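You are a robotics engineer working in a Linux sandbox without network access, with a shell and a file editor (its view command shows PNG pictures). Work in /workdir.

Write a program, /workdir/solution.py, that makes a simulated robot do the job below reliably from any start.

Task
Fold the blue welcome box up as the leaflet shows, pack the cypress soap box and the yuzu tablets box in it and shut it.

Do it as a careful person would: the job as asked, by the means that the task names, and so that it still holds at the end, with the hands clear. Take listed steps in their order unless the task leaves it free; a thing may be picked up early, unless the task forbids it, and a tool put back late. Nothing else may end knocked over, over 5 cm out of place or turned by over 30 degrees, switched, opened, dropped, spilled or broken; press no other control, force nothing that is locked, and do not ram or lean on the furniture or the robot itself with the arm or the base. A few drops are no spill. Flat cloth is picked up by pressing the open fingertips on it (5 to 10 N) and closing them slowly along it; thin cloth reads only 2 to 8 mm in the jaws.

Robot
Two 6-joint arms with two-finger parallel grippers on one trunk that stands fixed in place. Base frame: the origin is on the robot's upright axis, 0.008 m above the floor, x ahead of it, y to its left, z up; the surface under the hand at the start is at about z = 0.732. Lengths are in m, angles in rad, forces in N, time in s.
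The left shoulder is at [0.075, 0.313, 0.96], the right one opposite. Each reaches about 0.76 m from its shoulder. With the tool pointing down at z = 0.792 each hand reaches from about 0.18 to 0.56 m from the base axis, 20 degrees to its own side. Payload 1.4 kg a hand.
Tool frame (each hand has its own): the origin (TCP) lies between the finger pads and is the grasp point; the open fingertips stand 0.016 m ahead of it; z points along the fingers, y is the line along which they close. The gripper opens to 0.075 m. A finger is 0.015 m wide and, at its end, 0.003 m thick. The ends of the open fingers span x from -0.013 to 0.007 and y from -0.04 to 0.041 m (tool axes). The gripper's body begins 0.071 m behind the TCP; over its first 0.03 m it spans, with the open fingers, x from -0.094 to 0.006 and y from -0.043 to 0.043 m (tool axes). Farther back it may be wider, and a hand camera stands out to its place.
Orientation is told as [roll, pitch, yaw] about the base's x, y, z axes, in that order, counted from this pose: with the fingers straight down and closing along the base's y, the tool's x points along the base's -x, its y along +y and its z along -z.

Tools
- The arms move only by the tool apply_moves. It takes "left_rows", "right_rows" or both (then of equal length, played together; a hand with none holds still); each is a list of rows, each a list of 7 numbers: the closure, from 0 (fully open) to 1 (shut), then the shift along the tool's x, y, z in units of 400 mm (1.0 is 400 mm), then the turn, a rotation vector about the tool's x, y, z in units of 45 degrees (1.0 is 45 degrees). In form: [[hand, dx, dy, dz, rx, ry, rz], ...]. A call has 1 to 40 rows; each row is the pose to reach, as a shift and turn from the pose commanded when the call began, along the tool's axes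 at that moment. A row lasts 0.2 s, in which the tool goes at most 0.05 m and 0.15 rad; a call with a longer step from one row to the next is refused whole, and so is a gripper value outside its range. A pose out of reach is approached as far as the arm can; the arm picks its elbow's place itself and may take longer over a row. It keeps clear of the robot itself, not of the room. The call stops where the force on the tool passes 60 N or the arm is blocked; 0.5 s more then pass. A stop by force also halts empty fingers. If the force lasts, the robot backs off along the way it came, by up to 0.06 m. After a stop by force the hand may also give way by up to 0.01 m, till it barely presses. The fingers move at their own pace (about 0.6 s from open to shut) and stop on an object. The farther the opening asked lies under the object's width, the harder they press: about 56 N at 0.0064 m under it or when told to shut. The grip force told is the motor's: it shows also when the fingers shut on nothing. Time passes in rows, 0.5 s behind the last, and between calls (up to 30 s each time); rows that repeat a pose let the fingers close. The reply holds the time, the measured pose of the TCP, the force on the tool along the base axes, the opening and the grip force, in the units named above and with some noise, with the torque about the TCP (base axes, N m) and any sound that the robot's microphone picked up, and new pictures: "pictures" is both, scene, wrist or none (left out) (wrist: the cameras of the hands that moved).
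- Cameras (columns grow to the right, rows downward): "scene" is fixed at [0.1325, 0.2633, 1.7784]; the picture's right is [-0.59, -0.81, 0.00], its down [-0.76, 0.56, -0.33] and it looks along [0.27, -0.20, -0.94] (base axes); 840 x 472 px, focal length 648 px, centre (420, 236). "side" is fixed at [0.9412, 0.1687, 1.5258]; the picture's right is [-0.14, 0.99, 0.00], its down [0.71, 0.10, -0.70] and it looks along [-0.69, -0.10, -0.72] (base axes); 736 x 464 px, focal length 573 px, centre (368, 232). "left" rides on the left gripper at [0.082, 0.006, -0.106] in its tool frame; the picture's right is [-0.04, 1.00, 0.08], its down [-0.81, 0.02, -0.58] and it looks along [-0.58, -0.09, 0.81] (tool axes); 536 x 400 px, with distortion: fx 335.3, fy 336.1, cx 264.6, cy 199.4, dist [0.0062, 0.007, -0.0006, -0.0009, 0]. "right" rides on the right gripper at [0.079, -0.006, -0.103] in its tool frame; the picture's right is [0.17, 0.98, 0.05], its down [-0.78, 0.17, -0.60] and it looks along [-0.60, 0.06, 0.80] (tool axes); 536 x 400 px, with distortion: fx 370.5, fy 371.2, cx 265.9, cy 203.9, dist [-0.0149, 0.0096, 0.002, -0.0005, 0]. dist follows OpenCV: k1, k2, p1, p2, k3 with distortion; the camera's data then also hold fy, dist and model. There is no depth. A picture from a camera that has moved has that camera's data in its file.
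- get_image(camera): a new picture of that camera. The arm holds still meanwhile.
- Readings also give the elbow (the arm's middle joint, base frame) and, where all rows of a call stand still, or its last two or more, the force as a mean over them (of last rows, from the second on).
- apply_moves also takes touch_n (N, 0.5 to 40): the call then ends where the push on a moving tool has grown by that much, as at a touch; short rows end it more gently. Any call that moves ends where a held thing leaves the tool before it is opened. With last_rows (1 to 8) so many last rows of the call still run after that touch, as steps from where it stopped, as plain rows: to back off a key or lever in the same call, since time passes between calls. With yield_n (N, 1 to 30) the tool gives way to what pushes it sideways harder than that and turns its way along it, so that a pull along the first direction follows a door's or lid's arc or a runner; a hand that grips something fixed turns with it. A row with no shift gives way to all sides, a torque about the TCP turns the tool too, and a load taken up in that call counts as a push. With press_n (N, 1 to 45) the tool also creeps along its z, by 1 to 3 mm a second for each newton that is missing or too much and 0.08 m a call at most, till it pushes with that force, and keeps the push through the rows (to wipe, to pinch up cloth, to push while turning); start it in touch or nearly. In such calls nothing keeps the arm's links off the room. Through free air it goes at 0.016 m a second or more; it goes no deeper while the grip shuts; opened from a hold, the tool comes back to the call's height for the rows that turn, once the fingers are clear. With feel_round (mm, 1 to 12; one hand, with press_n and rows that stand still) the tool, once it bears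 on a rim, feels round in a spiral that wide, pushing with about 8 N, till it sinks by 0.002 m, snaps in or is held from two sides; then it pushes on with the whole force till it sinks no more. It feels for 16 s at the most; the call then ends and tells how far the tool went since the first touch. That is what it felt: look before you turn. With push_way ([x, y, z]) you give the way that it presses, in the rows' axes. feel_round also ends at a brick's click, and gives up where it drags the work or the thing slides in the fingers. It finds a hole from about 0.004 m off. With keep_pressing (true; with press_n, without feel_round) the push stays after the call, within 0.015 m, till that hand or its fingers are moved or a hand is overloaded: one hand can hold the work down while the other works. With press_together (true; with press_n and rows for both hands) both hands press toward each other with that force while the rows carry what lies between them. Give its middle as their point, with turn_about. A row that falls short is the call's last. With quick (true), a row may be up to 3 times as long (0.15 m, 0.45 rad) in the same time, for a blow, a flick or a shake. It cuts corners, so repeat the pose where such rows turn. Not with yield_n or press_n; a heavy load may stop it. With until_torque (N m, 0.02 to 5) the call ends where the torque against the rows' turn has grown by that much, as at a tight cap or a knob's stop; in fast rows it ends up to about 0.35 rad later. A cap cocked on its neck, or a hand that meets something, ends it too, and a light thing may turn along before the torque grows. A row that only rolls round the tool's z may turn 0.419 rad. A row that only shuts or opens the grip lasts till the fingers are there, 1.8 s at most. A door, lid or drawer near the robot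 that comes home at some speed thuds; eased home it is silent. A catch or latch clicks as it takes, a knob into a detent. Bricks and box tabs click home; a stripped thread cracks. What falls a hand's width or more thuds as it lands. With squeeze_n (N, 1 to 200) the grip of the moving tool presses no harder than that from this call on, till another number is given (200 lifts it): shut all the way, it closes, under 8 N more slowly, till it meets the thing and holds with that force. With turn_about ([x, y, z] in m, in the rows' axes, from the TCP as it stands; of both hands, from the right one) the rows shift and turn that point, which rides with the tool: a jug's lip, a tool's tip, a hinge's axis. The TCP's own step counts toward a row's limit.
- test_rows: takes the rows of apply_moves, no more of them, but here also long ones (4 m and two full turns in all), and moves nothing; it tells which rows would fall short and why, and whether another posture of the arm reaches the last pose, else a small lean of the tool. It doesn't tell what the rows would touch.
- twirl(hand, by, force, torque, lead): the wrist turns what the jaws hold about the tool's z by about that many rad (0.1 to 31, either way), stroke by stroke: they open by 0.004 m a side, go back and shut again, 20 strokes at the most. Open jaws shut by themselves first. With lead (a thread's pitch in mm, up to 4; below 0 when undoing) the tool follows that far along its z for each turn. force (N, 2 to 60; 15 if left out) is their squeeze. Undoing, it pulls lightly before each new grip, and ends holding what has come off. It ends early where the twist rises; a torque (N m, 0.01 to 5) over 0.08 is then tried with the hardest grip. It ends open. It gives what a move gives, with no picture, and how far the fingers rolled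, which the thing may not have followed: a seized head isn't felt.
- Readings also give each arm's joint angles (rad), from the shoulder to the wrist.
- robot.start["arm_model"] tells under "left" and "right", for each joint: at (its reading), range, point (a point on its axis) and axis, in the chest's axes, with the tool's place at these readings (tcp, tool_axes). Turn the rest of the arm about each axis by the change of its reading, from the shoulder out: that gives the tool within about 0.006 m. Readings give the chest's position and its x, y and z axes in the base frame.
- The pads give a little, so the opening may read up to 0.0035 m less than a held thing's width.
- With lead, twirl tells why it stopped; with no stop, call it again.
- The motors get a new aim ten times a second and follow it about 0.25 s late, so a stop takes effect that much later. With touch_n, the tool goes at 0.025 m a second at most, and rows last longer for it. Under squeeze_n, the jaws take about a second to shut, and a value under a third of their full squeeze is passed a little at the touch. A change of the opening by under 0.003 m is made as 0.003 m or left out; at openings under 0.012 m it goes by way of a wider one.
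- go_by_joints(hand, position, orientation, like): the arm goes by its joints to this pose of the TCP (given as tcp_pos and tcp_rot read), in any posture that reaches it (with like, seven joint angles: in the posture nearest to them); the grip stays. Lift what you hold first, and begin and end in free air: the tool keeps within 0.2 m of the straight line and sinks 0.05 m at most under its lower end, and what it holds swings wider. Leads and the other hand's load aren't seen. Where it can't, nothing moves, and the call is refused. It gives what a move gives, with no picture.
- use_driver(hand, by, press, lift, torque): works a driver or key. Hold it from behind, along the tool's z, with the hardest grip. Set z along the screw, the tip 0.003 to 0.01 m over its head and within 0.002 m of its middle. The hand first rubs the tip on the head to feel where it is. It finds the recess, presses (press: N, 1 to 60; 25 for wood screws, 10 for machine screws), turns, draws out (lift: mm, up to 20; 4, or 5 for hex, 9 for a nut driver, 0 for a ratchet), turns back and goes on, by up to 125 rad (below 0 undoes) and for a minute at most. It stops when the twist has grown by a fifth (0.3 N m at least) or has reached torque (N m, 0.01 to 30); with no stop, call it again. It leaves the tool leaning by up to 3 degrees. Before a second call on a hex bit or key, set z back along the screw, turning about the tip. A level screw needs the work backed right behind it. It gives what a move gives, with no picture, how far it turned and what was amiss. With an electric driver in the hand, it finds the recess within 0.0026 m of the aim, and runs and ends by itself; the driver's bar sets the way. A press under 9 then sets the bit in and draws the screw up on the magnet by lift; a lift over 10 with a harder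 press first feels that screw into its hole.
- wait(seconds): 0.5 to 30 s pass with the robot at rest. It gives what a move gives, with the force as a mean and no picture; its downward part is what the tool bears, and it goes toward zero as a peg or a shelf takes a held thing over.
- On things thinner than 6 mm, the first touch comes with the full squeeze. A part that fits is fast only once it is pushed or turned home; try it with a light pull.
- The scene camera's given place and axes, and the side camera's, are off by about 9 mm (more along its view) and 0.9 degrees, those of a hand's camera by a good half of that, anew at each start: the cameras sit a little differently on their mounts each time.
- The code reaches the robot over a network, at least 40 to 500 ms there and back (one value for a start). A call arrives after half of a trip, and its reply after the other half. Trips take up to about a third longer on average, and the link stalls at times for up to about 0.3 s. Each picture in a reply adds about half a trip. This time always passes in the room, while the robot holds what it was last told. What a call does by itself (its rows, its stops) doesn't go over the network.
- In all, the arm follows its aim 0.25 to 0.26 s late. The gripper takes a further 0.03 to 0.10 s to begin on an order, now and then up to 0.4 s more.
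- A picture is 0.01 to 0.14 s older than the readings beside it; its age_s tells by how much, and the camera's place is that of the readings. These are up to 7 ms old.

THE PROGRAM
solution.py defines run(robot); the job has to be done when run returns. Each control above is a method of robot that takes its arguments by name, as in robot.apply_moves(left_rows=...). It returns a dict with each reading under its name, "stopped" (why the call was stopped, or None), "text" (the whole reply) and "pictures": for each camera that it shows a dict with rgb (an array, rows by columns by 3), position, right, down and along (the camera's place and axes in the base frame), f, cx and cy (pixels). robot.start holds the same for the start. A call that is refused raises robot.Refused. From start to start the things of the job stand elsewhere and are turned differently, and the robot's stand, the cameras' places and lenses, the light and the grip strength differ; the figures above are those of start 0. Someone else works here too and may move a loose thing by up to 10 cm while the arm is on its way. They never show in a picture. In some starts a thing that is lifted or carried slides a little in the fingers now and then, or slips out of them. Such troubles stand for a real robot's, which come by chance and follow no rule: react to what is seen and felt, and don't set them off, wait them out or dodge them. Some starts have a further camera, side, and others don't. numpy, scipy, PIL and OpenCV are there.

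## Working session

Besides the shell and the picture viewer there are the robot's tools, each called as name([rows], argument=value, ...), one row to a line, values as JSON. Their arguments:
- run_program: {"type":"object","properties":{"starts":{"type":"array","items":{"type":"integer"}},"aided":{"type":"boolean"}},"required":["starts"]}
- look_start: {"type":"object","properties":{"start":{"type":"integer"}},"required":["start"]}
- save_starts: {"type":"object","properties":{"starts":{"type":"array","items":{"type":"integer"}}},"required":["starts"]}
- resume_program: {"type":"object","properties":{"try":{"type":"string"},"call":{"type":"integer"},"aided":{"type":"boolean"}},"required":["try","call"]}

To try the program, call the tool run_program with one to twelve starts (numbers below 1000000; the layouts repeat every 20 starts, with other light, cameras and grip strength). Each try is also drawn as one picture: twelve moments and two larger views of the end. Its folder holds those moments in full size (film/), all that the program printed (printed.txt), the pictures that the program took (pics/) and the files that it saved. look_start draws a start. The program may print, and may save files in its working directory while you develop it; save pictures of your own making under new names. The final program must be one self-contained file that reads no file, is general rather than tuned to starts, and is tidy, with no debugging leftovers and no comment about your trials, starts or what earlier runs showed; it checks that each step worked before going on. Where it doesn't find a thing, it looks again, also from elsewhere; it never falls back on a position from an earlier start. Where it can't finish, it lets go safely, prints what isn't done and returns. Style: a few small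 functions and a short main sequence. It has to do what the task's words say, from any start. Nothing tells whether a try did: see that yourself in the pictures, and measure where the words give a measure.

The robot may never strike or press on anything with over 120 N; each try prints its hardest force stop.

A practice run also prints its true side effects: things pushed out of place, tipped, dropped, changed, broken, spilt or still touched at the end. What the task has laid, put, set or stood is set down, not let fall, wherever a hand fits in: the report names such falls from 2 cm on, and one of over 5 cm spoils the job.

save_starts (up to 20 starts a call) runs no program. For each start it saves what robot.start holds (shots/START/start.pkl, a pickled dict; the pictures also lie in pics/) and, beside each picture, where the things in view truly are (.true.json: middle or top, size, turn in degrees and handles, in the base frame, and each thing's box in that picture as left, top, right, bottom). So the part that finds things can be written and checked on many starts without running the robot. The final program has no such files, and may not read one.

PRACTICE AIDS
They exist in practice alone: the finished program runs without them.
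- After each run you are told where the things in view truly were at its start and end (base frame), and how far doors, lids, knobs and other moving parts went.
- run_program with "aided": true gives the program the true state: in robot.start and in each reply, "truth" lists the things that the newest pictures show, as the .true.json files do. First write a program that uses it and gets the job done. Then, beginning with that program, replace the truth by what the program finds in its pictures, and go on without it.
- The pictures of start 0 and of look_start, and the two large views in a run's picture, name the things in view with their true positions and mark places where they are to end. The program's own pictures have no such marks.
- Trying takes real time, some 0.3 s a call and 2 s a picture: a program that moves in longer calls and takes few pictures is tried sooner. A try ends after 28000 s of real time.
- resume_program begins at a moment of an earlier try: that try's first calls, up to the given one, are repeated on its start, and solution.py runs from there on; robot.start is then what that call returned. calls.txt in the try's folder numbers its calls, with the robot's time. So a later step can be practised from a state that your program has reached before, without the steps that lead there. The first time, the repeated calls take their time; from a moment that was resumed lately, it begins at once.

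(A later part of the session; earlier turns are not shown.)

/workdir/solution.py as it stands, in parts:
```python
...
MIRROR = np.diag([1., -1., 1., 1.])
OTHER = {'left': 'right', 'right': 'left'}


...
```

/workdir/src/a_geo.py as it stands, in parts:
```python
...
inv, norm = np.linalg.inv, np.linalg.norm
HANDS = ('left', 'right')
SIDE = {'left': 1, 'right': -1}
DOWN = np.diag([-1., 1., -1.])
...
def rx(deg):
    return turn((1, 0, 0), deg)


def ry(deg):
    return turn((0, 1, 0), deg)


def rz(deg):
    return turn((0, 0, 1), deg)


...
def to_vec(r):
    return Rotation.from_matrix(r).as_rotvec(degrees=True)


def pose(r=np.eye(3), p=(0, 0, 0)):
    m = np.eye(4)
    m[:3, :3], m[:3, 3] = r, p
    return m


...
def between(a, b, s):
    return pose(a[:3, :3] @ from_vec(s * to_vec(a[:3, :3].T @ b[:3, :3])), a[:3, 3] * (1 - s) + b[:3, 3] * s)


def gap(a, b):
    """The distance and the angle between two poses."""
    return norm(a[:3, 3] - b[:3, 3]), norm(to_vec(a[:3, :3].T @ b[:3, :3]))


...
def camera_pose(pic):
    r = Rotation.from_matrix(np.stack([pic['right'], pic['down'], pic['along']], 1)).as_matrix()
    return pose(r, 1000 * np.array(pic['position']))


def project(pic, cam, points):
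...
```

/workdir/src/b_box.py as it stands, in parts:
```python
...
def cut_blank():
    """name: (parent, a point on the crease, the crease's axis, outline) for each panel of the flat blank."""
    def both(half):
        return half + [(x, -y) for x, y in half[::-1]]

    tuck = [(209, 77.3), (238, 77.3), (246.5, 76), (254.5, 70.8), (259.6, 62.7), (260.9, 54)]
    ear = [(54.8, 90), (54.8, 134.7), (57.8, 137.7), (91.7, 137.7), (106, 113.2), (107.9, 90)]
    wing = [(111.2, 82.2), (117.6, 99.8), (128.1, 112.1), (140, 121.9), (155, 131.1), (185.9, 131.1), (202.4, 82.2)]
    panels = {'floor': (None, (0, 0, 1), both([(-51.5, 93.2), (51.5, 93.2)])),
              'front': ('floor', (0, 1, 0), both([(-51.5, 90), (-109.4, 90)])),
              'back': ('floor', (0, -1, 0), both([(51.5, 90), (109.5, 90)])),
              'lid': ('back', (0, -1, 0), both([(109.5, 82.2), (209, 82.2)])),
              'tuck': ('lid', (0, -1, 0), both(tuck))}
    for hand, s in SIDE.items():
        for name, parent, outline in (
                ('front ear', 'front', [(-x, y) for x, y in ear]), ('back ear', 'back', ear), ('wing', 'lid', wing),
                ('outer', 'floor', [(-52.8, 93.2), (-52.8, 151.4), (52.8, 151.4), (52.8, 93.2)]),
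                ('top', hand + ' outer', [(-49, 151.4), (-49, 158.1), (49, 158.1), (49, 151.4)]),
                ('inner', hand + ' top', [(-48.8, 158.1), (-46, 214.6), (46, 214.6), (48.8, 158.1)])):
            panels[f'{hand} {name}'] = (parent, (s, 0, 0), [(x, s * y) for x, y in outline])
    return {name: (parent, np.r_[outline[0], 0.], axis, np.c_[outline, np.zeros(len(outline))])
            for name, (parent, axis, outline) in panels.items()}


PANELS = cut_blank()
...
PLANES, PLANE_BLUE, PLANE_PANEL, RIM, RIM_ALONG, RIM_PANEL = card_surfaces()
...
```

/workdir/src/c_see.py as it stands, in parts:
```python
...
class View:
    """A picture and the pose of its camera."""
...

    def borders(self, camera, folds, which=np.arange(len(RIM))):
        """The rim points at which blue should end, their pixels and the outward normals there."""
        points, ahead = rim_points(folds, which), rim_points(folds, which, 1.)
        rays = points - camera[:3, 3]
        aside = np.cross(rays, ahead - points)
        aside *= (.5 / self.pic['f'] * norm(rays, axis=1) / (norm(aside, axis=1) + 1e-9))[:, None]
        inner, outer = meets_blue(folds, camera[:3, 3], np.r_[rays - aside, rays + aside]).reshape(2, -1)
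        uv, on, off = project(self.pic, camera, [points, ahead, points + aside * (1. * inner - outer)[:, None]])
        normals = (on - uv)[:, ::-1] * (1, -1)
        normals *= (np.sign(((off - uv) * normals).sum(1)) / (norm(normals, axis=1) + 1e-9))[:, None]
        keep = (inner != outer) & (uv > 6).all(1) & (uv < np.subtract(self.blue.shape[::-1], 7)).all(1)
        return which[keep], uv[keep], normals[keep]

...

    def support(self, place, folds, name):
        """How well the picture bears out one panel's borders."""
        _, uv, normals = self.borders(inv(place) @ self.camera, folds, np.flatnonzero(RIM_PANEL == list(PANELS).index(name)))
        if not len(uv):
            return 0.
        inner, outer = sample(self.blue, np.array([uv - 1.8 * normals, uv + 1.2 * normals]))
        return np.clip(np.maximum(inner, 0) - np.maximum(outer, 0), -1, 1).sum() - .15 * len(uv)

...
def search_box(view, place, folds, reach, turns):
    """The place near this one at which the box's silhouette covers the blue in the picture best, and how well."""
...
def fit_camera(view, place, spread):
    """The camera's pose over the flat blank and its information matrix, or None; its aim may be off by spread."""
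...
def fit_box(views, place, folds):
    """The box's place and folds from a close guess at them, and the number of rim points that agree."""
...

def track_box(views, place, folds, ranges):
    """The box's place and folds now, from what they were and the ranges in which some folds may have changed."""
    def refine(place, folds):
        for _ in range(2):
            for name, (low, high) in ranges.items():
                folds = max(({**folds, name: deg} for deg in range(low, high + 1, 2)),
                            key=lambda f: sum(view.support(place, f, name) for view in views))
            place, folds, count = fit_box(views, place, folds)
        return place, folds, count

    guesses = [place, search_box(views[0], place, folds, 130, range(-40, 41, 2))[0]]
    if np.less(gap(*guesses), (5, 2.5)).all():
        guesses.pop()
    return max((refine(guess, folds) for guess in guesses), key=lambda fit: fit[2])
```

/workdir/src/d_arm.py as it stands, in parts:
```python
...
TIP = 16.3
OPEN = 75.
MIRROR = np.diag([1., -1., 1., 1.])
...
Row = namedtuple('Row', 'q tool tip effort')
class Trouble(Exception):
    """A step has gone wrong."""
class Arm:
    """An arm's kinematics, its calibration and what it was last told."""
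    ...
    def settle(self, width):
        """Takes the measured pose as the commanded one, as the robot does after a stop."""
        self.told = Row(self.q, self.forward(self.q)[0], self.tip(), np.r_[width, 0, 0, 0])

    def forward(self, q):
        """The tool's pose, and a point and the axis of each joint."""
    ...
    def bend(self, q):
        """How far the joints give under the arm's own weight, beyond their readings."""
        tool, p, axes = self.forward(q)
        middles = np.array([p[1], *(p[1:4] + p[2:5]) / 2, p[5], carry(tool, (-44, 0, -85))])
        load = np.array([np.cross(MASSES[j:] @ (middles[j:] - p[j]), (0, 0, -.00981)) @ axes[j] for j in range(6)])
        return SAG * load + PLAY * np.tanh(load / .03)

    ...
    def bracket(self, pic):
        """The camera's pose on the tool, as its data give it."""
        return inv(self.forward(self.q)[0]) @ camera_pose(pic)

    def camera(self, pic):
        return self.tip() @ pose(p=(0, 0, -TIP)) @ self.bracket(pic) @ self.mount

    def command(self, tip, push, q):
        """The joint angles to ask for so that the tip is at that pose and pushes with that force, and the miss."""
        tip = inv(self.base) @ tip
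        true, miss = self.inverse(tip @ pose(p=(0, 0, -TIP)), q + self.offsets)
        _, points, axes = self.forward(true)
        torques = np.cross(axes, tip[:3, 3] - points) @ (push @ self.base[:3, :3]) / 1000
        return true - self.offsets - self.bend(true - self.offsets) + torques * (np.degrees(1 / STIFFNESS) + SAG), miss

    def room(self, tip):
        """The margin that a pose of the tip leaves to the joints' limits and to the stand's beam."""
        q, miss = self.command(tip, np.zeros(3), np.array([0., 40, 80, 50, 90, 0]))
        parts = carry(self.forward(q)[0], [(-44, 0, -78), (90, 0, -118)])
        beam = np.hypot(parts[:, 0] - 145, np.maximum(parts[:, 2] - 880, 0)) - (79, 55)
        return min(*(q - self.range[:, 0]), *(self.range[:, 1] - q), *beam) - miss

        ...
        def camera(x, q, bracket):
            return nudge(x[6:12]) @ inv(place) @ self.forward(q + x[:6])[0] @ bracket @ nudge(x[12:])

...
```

View /workdir/v/m.png

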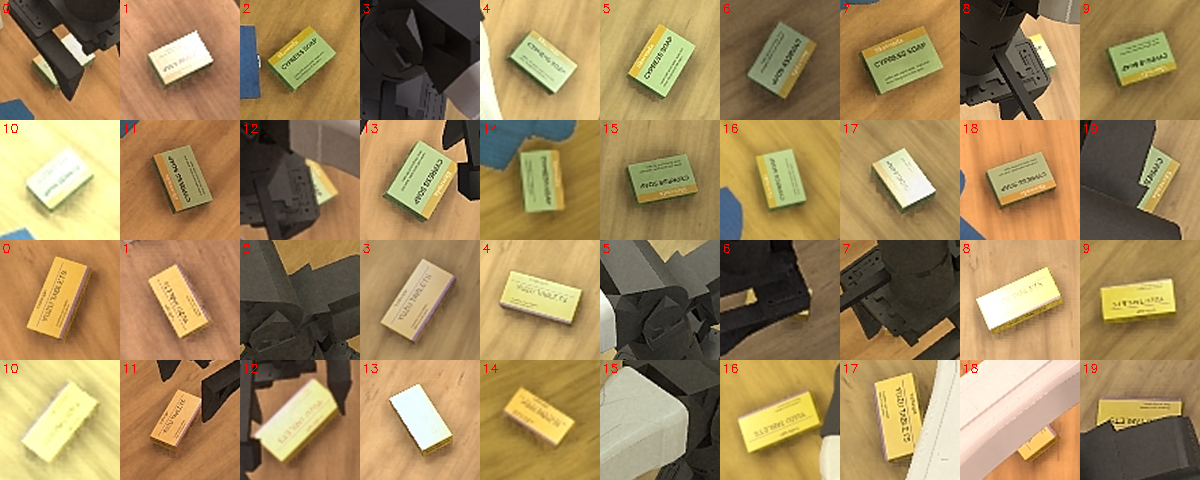

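```bash
cd /workdir && python3 - <<'EOF'
s=open('/workdir/src/b_box.py').read()
s=s.replace("'floor': (None, (0, 0, 1), both([(-51.5, 93.2), (51.5, 93.2)]))","'floor': (None, (0, 1, 0), both([(51.5, 93.2), (-51.5, 93.2)]))")
open('/workdir/src/b_box.py','w').write(s)
s=open('/workdir/src/c_see.py').read()
s=s.replace('''    def borders(self, camera, folds, which=np.arange(len(RIM))):
        """The rim points at which blue should end, their pixels and the outward normals there."""
''','''    def borders(self, camera, folds):
        """The rim points at which blue should end, their pixels and the outward normals there."""
        which = np.arange(len(RIM))
''')
s=s.replace('''    def support(self, place, folds, name):
        """How well the picture bears out one panel's borders."""
        _, uv, normals = self.borders(inv(place) @ self.camera, folds, np.flatnonzero(RIM_PANEL == list(PANELS).index(name)))
''','''    def support(self, place, folds):
        """How well the picture bears out the box's borders."""
        _, uv, normals = self.borders(inv(place) @ self.camera, folds)
''')
s=s[:s.index('def track_box')]+'''def track_box(views, place, folds, choices):
    """The box's place and folds now, from what they were; each of the choices lists what some folds may have become."""
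    def refine(place, folds):
        for _ in range(2):
            for choice in choices:
                folds = max(({**folds, **change} for change in choice),
                            key=lambda f: sum(view.support(place, f) for view in views))
            place, folds, count = fit_box(views, place, folds)
        return place, folds, count

    guesses = [place, search_box(views[0], place, folds, 130, range(-40, 41, 2))[0]]
    if np.less(gap(*guesses), (5, 2.5)).all():
        guesses.pop()
    return max((refine(guess, folds) for guess in guesses), key=lambda fit: fit[2])
'''
open('/workdir/src/c_see.py','w').write(s)
s=open('/workdir/src/d_arm.py').read()
s=s.replace('''    def room(self, tip):''','''    def encode(self, row):
        m = inv(self.told.tool) @ row.tool
        return np.r_[np.clip(1 - row.effort[0] / OPEN, 0, 1), m[:3, 3] / 400, to_vec(m[:3, :3]) / 45].tolist()

    def room(self, tip):''')
open('/workdir/src/d_arm.py','w').write(s)
s=open('/workdir/src/a_geo.py').read()
s=s.replace("DOWN = ","OTHER = {'left': 'right', 'right': 'left'}\nDOWN = ")
open('/workdir/src/a_geo.py','w').write(s)
EOF
cat > src/e_rig.py <<'EOF'


# ---------------------------------------------------------------- moving and looking

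def at(x, y, z, yaw=-90., out=0., back=0., lean=0., width=0., spot=(0, 0, 0), push=(0, 0, 0)):
    """A waypoint: the pose that puts a spot near the tip (tool axes) at x, y, z, and the effort (opening and push).

    The hand leans toward its own side by out, toward the robot by back and toward its camera by lean."""
    tip = pose(ry(-back) @ rx(-out) @ rz(yaw) @ ry(-lean) @ DOWN, (x, y, z)) @ pose(p=np.negative(spot))
    return tip, np.r_[width, push].astype(float)


def shifted(way, *shift):
    return pose(p=shift) @ way[0], way[1]


def pushing(way, *push):
    return way[0], np.r_[way[1][0], push]


def opened(way, width):
    return way[0], np.r_[width, way[1][1:]]


def mirrored(hand, m):
    return m if hand == 'left' else MIRROR @ m @ MIRROR


TABLE = 740.
HOME = pose(p=(380, 0, TABLE))  # where the box is folded
PARK = at(-105, 225, 175, yaw=-60, out=20, width=OPEN)
AWAY = at(-190, 540, 200, yaw=0, width=OPEN)


class Rig:
    """The robot with its arms and cameras, and the box as it was last seen."""

    def __init__(self, robot):
        self.robot, self.arms = robot, {hand: Arm(robot.start, hand) for hand in HANDS}
        self.scene = camera_pose(robot.start['pictures']['scene'])
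        self.frame, self.place, self.folds, self.heard = HOME, HOME, dict.fromkeys(PANELS, 0.), ''

    def own(self, hand, m):
        """A pose as it is written in that hand's waypoints."""
        return mirrored(hand, inv(self.frame) @ m)

    def here(self, hand):
        """The hand's last waypoint, without its push."""
        told = self.arms[hand].told
        return pushing((self.own(hand, told.tip), told.effort), 0, 0, 0)

    def room(self, hand, way):
        return self.arms[hand].room(self.frame @ mirrored(hand, way[0]))

    def plan(self, ways, step):
        """Rows, each for all hands that move, on straight lines through the waypoints."""
        rows = [{hand: self.arms[hand].told for hand in ways}]
        for i in range(max(map(len, ways.values()))):
            was, goals = rows[-1], {}
            for hand, way in ways.items():
                tip, (width, x, y, z) = way[min(i, len(way) - 1)]
                goals[hand] = self.frame @ mirrored(hand, tip), np.r_[width, self.frame[:3, :3] @ (x, SIDE[hand] * y, z)]
            count = 1 + int(max(max(*np.divide(gap(was[hand].tip, tip), (step, 7)), norm((effort - was[hand].effort)[1:]) / 6)
                                for hand, (tip, effort) in goals.items()))
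            for s in np.arange(1, count + 1) / count:
                rows.append({hand: self.arms[hand].row(between(was[hand].tip, tip, s),
                                                       was[hand].effort * (1 - s) + effort * s, rows[-1][hand].q)
                             for hand, (tip, effort) in goals.items()})
        return rows[1:]

    def bridge(self, rows):
        """The rows with more of them between those that lie too far apart for the robot."""
        out = [{hand: self.arms[hand].told for hand in rows[0]}]
        for row in rows:
            was = out[-1]
            count = 1 + int(max(max(np.divide(gap(was[hand].tool, r.tool), (45, 7.8))) for hand, r in row.items()))
            for s in np.arange(1, count + 1) / count:
                angles = {hand: was[hand].q * (1 - s) + r.q * s for hand, r in row.items()}
                out.append({hand: row[hand]._replace(q=q, tool=self.arms[hand].forward(q)[0]) for hand, q in angles.items()})
        return out[1:]

    def go(self, hand, way, other=None, step=35., hold=0, **options):
        """Moves a hand, and with it the other one, through waypoints and holds the last for so many rows."""
        rows = self.plan({h: w if isinstance(w, list) else [w] for h, w in ((hand, way), (OTHER[hand], other)) if w}, step)
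        rows += rows[-1:] * hold
        while rows:
            rows, options = self.play(self.bridge(rows), options), {}

    def play(self, rows, options):
        """Sends one call's worth of rows and gives those that remain."""
        told = {hand: arm.told for hand, arm in self.arms.items()}
        reply = self.robot.apply_moves(**{hand + '_rows': [self.arms[hand].encode(row[hand]) for row in rows[:40]]
                                          for hand in rows[0]}, **options)
        self.heard += ' '.join(re.findall(r'heard.*', reply['text']))
        for hand, arm in self.arms.items():
            arm.read(reply)
            arm.told = rows[:40][-1].get(hand, told[hand])
            if reply['stopped'] or f'{hand} hand out of reach' in reply['text']:
                arm.settle(arm.told.effort[0])
        if not reply['stopped']:
            return rows[40:]
        done = re.search(r'in row (\d+)', reply['text'])
        if not done or 'left the tool' not in reply['text']:
            raise Trouble(f"a move was stopped: {reply['stopped']}")
        return [{**told, **row} for row in rows[int(done.group(1)):] or rows[-1:]]

    def park(self, way=PARK):
        self.frame = HOME
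        self.go('left', way, way, hold=1, squeeze_n=200)

    def retreat(self):
        """Lets go and lifts both hands off the work."""
        slack = [opened(self.here(hand), min(OPEN, arm.width + 10)) for hand, arm in self.arms.items()]
        self.go('left', *([way] * 3 + [shifted(way, 0, 0, max(0, 150 - way[0][2, 3]))] for way in slack), squeeze_n=200)
        self.park()

    def view(self, camera):
        pic = self.robot.get_image(camera=camera)['pictures'][camera]
        return View(pic, self.scene if camera == 'scene' else self.arms[camera].camera(pic))

    def look(self, *choices, hands=HANDS):
        """Sees where the box is and how it is folded, and makes its frame that of the next moves."""
        views = [self.view(camera) for camera in ('scene', *hands)]
        self.place, self.folds, count = track_box(views, self.place, self.folds, choices)
        self.frame = self.place
        if count < 80:
            raise Trouble('the box is not to be seen')


def angles(name, low, high):
    return [{name: deg} for deg in range(low, high + 1, 3)]


def find_blank(rig):
    """Finds the flat blank in the scene camera, and that camera's true pose over it."""
    for way in (AWAY, shifted(AWAY, 150, -100, 50), PARK):
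        rig.park(way)
        view = rig.view('scene')
        place, score = search_box(view, pose(p=(340, 0, TABLE)), {}, 280, range(-70, 71, 2))
        fit = score > .55 and fit_camera(view, place, 1)
        if fit:
            rig.place, rig.scene = place, place @ fit[0]
            return
    raise Trouble('the flat box is not to be seen')


SURVEY = [(-90, 10, 0, 150), (-90, -20, 20, 90), (-60, 0, -15, 150), (-30, 25, 0, 90), (0, 0, 10, 150), (0, 45, -15, 150),
          (0, -20, -15, 90), (40, 25, 20, 90), (45, 55, -10, 150), (80, 55, 20, 100), (80, 20, 0, 150), (80, 25, 30, 150)]


def survey(rig, hand):
    """Pictures of the blank from a hand's camera at each of SURVEY's yaws, leans and heights."""
    arm, pic, sightings = rig.arms[hand], rig.view(hand).pic, []
    eye = pose(p=(0, 0, -TIP)) @ arm.bracket(pic)

    def in_view(way):
        uv = project(pic, inv(rig.place) @ HOME @ mirrored(hand, way[0]) @ eye, RIM) / pic['rgb'].shape[1::-1]
        return np.all((uv > .04) & (uv < (.96, .75)), 1).sum()

    for yaw, out, back, z in SURVEY:
        ways = [at(x - HOME[0, 3], y, z, yaw, out, back, width=OPEN)
                for x in range(240, 450, 40) for y in range(-120, 330, 40) if np.hypot(x, y) < 450]
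        way = next((w for w in sorted(ways, key=in_view, reverse=True) if rig.room(hand, w) > 8), None)
        if way:
            rig.go(hand, way, hold=2)
            pic = rig.view(hand).pic
            sightings.append((arm.q + arm.bend(arm.q), arm.bracket(pic), pic))
    rig.go(hand, [at(-60, 250, 190, yaw=20, width=OPEN), AWAY])
    return sightings


def calibrate(rig):
    """Finds the blank and measures both arms' errors against it."""
    for _ in range(3):
        find_blank(rig)
        fits = {hand: arm.calibrate(survey(rig, hand), rig.place) for hand, arm in rig.arms.items()}
        now = track_box([rig.view('scene')], rig.place, {}, [])[0]
        if all(fits.values()) and gap(now, rig.place)[0] < 2:
            break
    else:
        raise Trouble('the arms could not be measured against the box')
    for hand, arm in rig.arms.items():
        arm.offsets, arm.base, arm.mount = fits[hand]
    tip = HOME @ at(-60, 0, 50)[0]
    read = [arm.row(mirrored(hand, tip), np.zeros(4), arm.q).tool[:2, 3] for hand, arm in rig.arms.items()]
    centred = pose(p=(*np.mean(read, 0) - tip[:2, 3], 0))
    rig.place, rig.scene = centred @ rig.place, centred @ rig.scene
    for arm in rig.arms.values():
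        arm.base = centred @ arm.base
        arm.told = arm.told._replace(tip=arm.tip())
EOF
python3 - <<'EOF'
s=open('/workdir/src/d_arm.py').read()
s=s.replace('''    def encode(self, row):''','''    def row(self, tip, effort, q):
        q = self.command(tip, effort[1:], q)[0]
        return Row(q, self.forward(q)[0], tip, effort)

    def encode(self, row):''')
open('/workdir/src/d_arm.py','w').write(s)
EOF
for r in 017 020 023 031 032 035 037 038 040 041; do echo "== $r"; ls -d runs/${r}_*/* | tr '\n' ' ' | head -c 0; f=$(ls runs/${r}_*/solution.py 2>/dev/null); [ -n "$f" ] && sed -n '/^def run/,$p' $f; done; ls runs/040_start9; grep -h '!' runs/03[2-8]*/printed.txt runs/04*/printed.txt | sort | uniq -c | sort -rn | head -20
```

```text
== 017
def run(robot):
    r=Dev(robot,'005_start9')
    try:
        r.go(PARK,PARK); r.show('park','scene'); r.locate()
        opener(r,'left',36,104,1,(15,25,35,45)); r.locate()
        opener(r,'right',-38,45,-1,(15,25,35,45)); r.locate()
        slide(r,r.W@pose(p=(360,0,747.5))); r.locate(); r.go(PARK,PARK)
    finally: r.save()
== 020
def run(robot):
    r=Dev(robot,'005_start9','017')
    try:
        r.show('go','scene')
        fold_back(r,'left',(45,90,130,165))
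        fold_front(r,'left',(45,90,130,155))
        let_go(r,'right')
    finally: r.save()
== 023
def run(robot):
    r=Dev(robot,'005_start9','017')
    try:
        r.show('go','scene')
        fold_back(r,'left',(142,))
        fold_front(r,'left',(135,))
        fold_ear(r,'left','front')
        fold_ear(r,'left','back')
        roll_side(r,'left')
    finally: r.save()
== 031
def run(robot):
    r=Dev(robot,'005_start9','023')
    try:
        hand='left'; r.show('go','scene'); r.locate()
        k=dict(out=25,spot=CORNER)
        def p(a,f=3,R=46): return at(-51.5-R*cos(a)-3*sin(a),25,1.5+R*sin(a)-1.5*cos(a),push=(f*sin(a),0,f*cos(a)),**k)
        def h(f): return at(0,170,CARD,out=40,width=OPEN,spot=CORNER,push=(-f,0,-30))
        move(r,hand,[at(-80,60,110,**k),at(-80,25,45,**k)])
        A=np.arange(80,131,10)
        r.go([p(a) for a in A],[h(3)],tag='130')
        for a,f in ((138,8),(142,15),(146,24),(150,34)):
            r.go(p(a,f),h(4),hold=4,tag=f'f{f}',pictures='scene')
        r.go(p(a,f),hold=15,tag='hold',pictures='wrist')
        r.go([p(135,3)]+[p(a,0) for a in (130,115,100,85)]+[at(-80,25,45,**k)],h(0),tag='back',pictures='scene')
    finally: r.save()
== 032
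def run(robot):
    r=Dev(robot,'005_start9','031')
    try:
        r.show('go','scene'); r.locate()
        move(r,'left',[at(-80,60,110,out=25),PARK])
        press_wall(r,'left',1)
        let_go(r,'right'); r.locate()
        for hand in HANDS:
            hold(r,OTHER[hand],0,42,35,24,64)
            fold_ear(r,hand,'back')
            fold_ear(r,hand,'front')
            move(r,hand,PARK); let_go(r,OTHER[hand]); r.locate()
        r.show('end','scene')
    finally: r.save()
== 035
def run(robot):
    r=Dev(robot,'005_start9','034')
    try:
        hand='right'; r.locate()
        def p(z, w, f=0, y=96):
            return at(-26, y - w / 2, z, yaw=0, lean=18, width=w, spot=(6.5, 0, 0), push=(0, 0, -f))
        move(r, hand, [p(12, 31, 3), p(4, 31, 5)], hold=3, tag='b', pictures='wrist')
        for s in (10, 20, 35, 56):
            m, e = p(4, 12, 1); e[0] = 0
            move(r, hand, (m, e), hold=8, squeeze_n=s, tag=f'sq{s}', pictures='wrist')
        move(r, hand, p(6, 18, 0, 99), hold=4, squeeze_n=200, tag='open', pictures='wrist')
        move(r, hand, p(6, 34, 0, 99), hold=4, squeeze_n=200, tag='open', pictures='wrist')
    finally: r.save()
== 037
def run(robot):
    r=Dev(robot,'005_start9','035',109)
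    try:
        r.locate()
        move(r,'right',[r.here('right',(0,7,0)),r.here('right',(0,7,90)),at(-40,200,130,yaw=0),PARK])
        free_front(r,'left')
        r.show('go','scene'); r.locate()
        seat(r,'right'); r.locate()
        grip_front(r,'right'); r.locate()
        roll_side(r,'left')
        free_front(r,'right')
        r.show('go','scene'); r.locate()
        seat(r,'left')
    finally: r.save()
== 038
def run(robot):
    r=Dev(robot,'005_start9','037',121)
    try:
        r.locate(); r.resync('left')
        roll_side(r,'left')
        free_front(r,'right')
        r.show('go','scene'); r.locate()
        seat(r,'left')
    finally: r.save()
== 040
def run(robot):
    r=Dev(robot,'005_start9','038',137)
    try:
        r.locate(); r.show('x','scene','side') if 'side' in robot.start['pictures'] else r.show('x','scene')
        z=pack(r,'right','cypress soap box',3); r.locate()
        pack(r,'left','yuzu tablets box',z); r.locate()
        for hand in HANDS:
            grip_front(r,OTHER[hand]); r.locate()
            fold_wing(r,hand)
            free_front(r,OTHER[hand]); r.show('go','scene'); r.locate()
        fold_tuck(r,'left'); r.locate()
        pinch_tuck(r,'left'); r.locate()
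        close_lid(r,'left')
    finally: r.save()
== 041
def run(robot):
    r=Dev(robot,'005_start9','040',182)
    try:
        r.locate()
        GRIP[:]=48,44,50
        grip_front(r,'left'); r.locate()
        fold_tuck(r,'right'); r.locate()
        if r.folds()['tuck']<35: return
        pinch_tuck(r,'right')
        free_front(r,'left'); r.show('free','scene'); r.locate()
        if r.folds()['tuck']<135: return
        close_lid(r,'right')
    finally: r.save()
calls.txt
film
film.png
log.pkl
pics
printed.txt
solution.py
      1   ! 8  the right forearm leant on something, up to 4 N
      1   ! 7  left hand : row 1 (row 1: the arm would meet the other arm; short by 0.013 m and 0.052 rad)
      1   ! 62 off the left forearm leant on something, up to 8 N
      1   ! 62 off left hand : row 10 (row 10: joint 4 at its end (1 is at the shoulder); short by 0.025 m and 0.017 rad)
      1   ! 61 press the left forearm leant on something, up to 11 N
      1   ! 6 seat8 heard: click
      1   ! 6 off right hand : row 1 (row 1: the arm would meet the other arm; short by 0.008 m and 0.105 rad)
      1   ! 58 68 the left forearm leant on something, up to 4 N
      1   ! 57 50 the left forearm leant on something, up to 5 N
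      1   ! 57 50 left hand : row 4 (row 4: the arm can't take that pose from this posture; short by 0.01 m and 0.035 rad)
      1   ! 5 seat25 right hand : row 1 (row 1: the arm would meet the other arm; short by 0.017 m and 0.087 rad)
      1   ! 4 top stopped in row 4 (right hand): the held thing left the tool; the commanded pose is now the measured one
      1   ! 4 seat16 right hand : row 1 (row 1: the arm would meet the other arm; short by 0.013 m and 0.087 rad)
      1   ! 3 seat8 right hand : row 1 (row 1: the arm would meet the other arm; short by 0.01 m and 0.087 rad)
      1   ! 29 end right hand : row 1 (row 1: the arm would meet the other arm; short by 0.005 m and 0.017 rad)
      1   ! 29 end heard: click
      1   ! 28  right hand : row 1 (row 1: the arm would meet the other arm; short by 0.018 m and 0.052 rad)
      1   ! 27 off left hand : row 1 (row 1: the arm would meet the other arm; short by 0.005 m and 0.105 rad)
      1   ! 26 seat25 left hand : row 1 (row 1: the arm would meet the other arm; short by 0.016 m and 0.122 rad)
      1   ! 25 seat16 left hand : row 1 (row 1: the arm would meet the other arm; short by 0.013 m and 0.122 rad)
```

```bash
cd /workdir && grep -n '!' runs/03[78]*/printed.txt runs/04[1-5]*/printed.txt | cut -c1-200; cat runs/045*/printed.txt | cut -c1-160; cat runs/038*/printed.txt | cut -c1-160; sed -n '/^def run/,$p' runs/034*/solution.py;  cat runs/034*/printed.txt | head -8| cut -c1-160
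```

```text
runs/037_start9/printed.txt:2:  ! 6 seat8 heard: click
runs/038_start9/printed.txt:10:  ! 10 open heard: click
runs/041_start9/printed.txt:10:  ! 13 top stopped in row 6 (right hand): the held thing left the tool; the commanded pose is now the measured one
runs/041_start9/printed.txt:11:  ! 14 top stopped in row 8 (right hand): the held thing left the tool; the commanded pose is now the measured one
runs/042_start9/printed.txt:4:  ! 4 top stopped in row 4 (right hand): the held thing left the tool; the commanded pose is now the measured one
runs/045_start9/printed.txt:18:  ! 13 b stopped in row 1 (right hand): the held thing left the tool; the commanded pose is now the measured one
#1 at: front=90 back=89 tuck=51 lfe=89 lbe=89 lo=90 lt=91 li=88 lw=89 rfe=89 rbe=89 ro=90 rt=92 ri=88 rw=90 || r 65,20,199 e1,1,-1
#2 t90: lid=11 tuck=97 || r 24,24,148 e-7,5,-2
#3 a: back=91 lid=20 tuck=103 || r 9,23,136 e-10,4,-7
   drag 0.0
#4 a: lid=23 || r 3,23,131 e-7,4,-4
   drag 0.0
#5 a: lid=26 tuck=106 || r -1,22,126 e-2,3,-1
   drag 0.0
#8 free: tuck=108 | box 2,1,0,-1,0| l 1,232,170 e1,2,0
#9 b: lid=35 | box 3,1,0,-1,0| r -10,21,116 e-1,2,1
   drag 0.0
#10 b: lid=48 tuck=105 | box 8,5,0,-1,0| r -15,19,103 e0,0,0
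   drag 0.1
#11 b: lid=57 tuck=103 | box 9,5,0,-1,0| r -21,18,90 e0,-1,-2
   drag 0.0
#12 b: tuck=105 | box 11,6,0,-1,0| r -21,17,87 e3,-2,4
   drag 1.0
  ! 13 b stopped in row 1 (right hand): the held thing left the tool; the commanded pose is now the measured one
#14 b: lid=67 | box 11,7,0,-2,0| r -26,15,77 e0,-4,1
   drag 1.1
#15 75: lid=76 tuck=100 | box 6,3,0,-2,0| r -47,19,75 e-4,0,-5
#16 90: lid=92 tuck=88 | box 4,2,0,-2,0| r -50,21,60 e-4,3,-5
#17 press:  | box 4,2,0,-2,0| r -50,22,58 e-5,3,-7
#18 up:  | box 4,2,0,-2,0| r -50,22,72 e-4,4,-8
#19 off:  | box 4,2,0,-2,0| r -2,231,166 e-2,1,-4
#20 w:  | box 4,2,0,-2,0| r -2,231,166 e-2,1,-4
91.5 88.0
#22 w:  | box 4,2,0,-2,0| r -3,231,166 e-3,1,-4
91.5 88.0
#24 w:  | box 4,2,0,-2,0| r -3,231,166 e-3,1,-4
91.5 88.0
n0 191 {'front': 89, 'back': 91, 'lid': 92, 'tuck': 88, 'lfe': 89, 'lbe': 90, 'lo': 90, 'lt': 91, 'li': 88, 'lw': 89, 'rfe': 89, 'rbe': 89, 'ro': 90, 'rt': 92, 
#1 lifted: front=90 back=88 lfe=86 lbe=84 rfe=89 rbe=89 ro=90 rt=92 ri=88 | box -3,-4,25,-1,1| l -16,243,6 e1,0,0 r -55,49,50 e-2,4,-5 w2
#2 under:  | box -4,-4,25,-1,1| l -17,204,3 e0,1,-3
#3 25: lo=15 lt=8 li=7 | box -2,-2,0,-1,0| l -17,195,32 e0,1,-2 r -56,48,21 e-3,3,-4 w2
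#4 90: lfe=89 lbe=89 lo=83 | box -1,-2,0,-2,0| l -16,133,96 e1,3,-1
#5 90,90: lo=90 lt=73 li=12 | box -1,-2,0,-2,0| l -21,83,66 e2,0,0
#6 90,120: lt=99 li=17 | box -1,-2,0,-2,0| l -20,88,45 e4,1,0
#7 90,135: lo=88 li=37 || l -20,82,38 e4,5,1
#8 b: li=60 || l -21,80,3 e1,-1,-3
#9 pinch: lt=76 li=104 || l -21,89,4 e1,-1,-2 w9
  ! 10 open heard: click
#10 open: lt=80 li=99 || l 1,231,169 e1,1,-1
#13 go:  || r -3,230,167 e-3,0,-3
#15 seat18: lt=91 li=89 || l -16,90,57 e-6,1,-4
#16 off:  || l -1,232,170 e-1,2,0
n0 121 {'front': 90, 'back': 89, 'lid': -1, 'tuck': -1, 'lfe': 89, 'lbe': 90, 'lo': 90, 'lt': 91, 'li': 88, 'lw': 1, 'rfe': 89, 'rbe': 89, 'ro': 90, 'rt': 92, '
def run(robot):
    r=Dev(robot,'005_start9','032')
    try:
        r.show('go','scene'); r.locate()
        grip_front(r,'left')
        right_back(r,'right'); r.locate()
        roll_side(r,'right')
        r.show('end','scene')
    finally: r.save()
#1 go: front=82 back=76 lid=-2 lfe=86 lbe=84 rfe=86 rbe=85 || l -1,79,105 e-1,2,-2 r 0,231,169 e0,1,-1
#4 grip: front=90 | box -3,-1,0,0,0| l -55,45,25 e-2,0,0 w2
#5 back: back=93 lid=3 | box -3,-1,0,0,0| r 80,44,50 e5,0,2
#6 off: back=87 | box -3,-1,0,0,0| r 1,230,169 e1,0,-1
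#7 lifted: front=78 back=83 lid=1 | box -5,4,13,0,12| l -56,47,51 e-3,2,-4 w2 r -17,245,8 e0,1,2
#8 under:  | box -5,7,13,0,11| r -15,207,6 e2,3,0
#9 25: front=91 ro=10 rt=9 ri=8 | box -4,8,0,1,0| l -57,52,24 e-4,7,-1 w2 r -12,198,34 e5,4,0
#10 55: ro=42 | box -4,8,0,1,0| r -15,156,81 e2,1,-2
```

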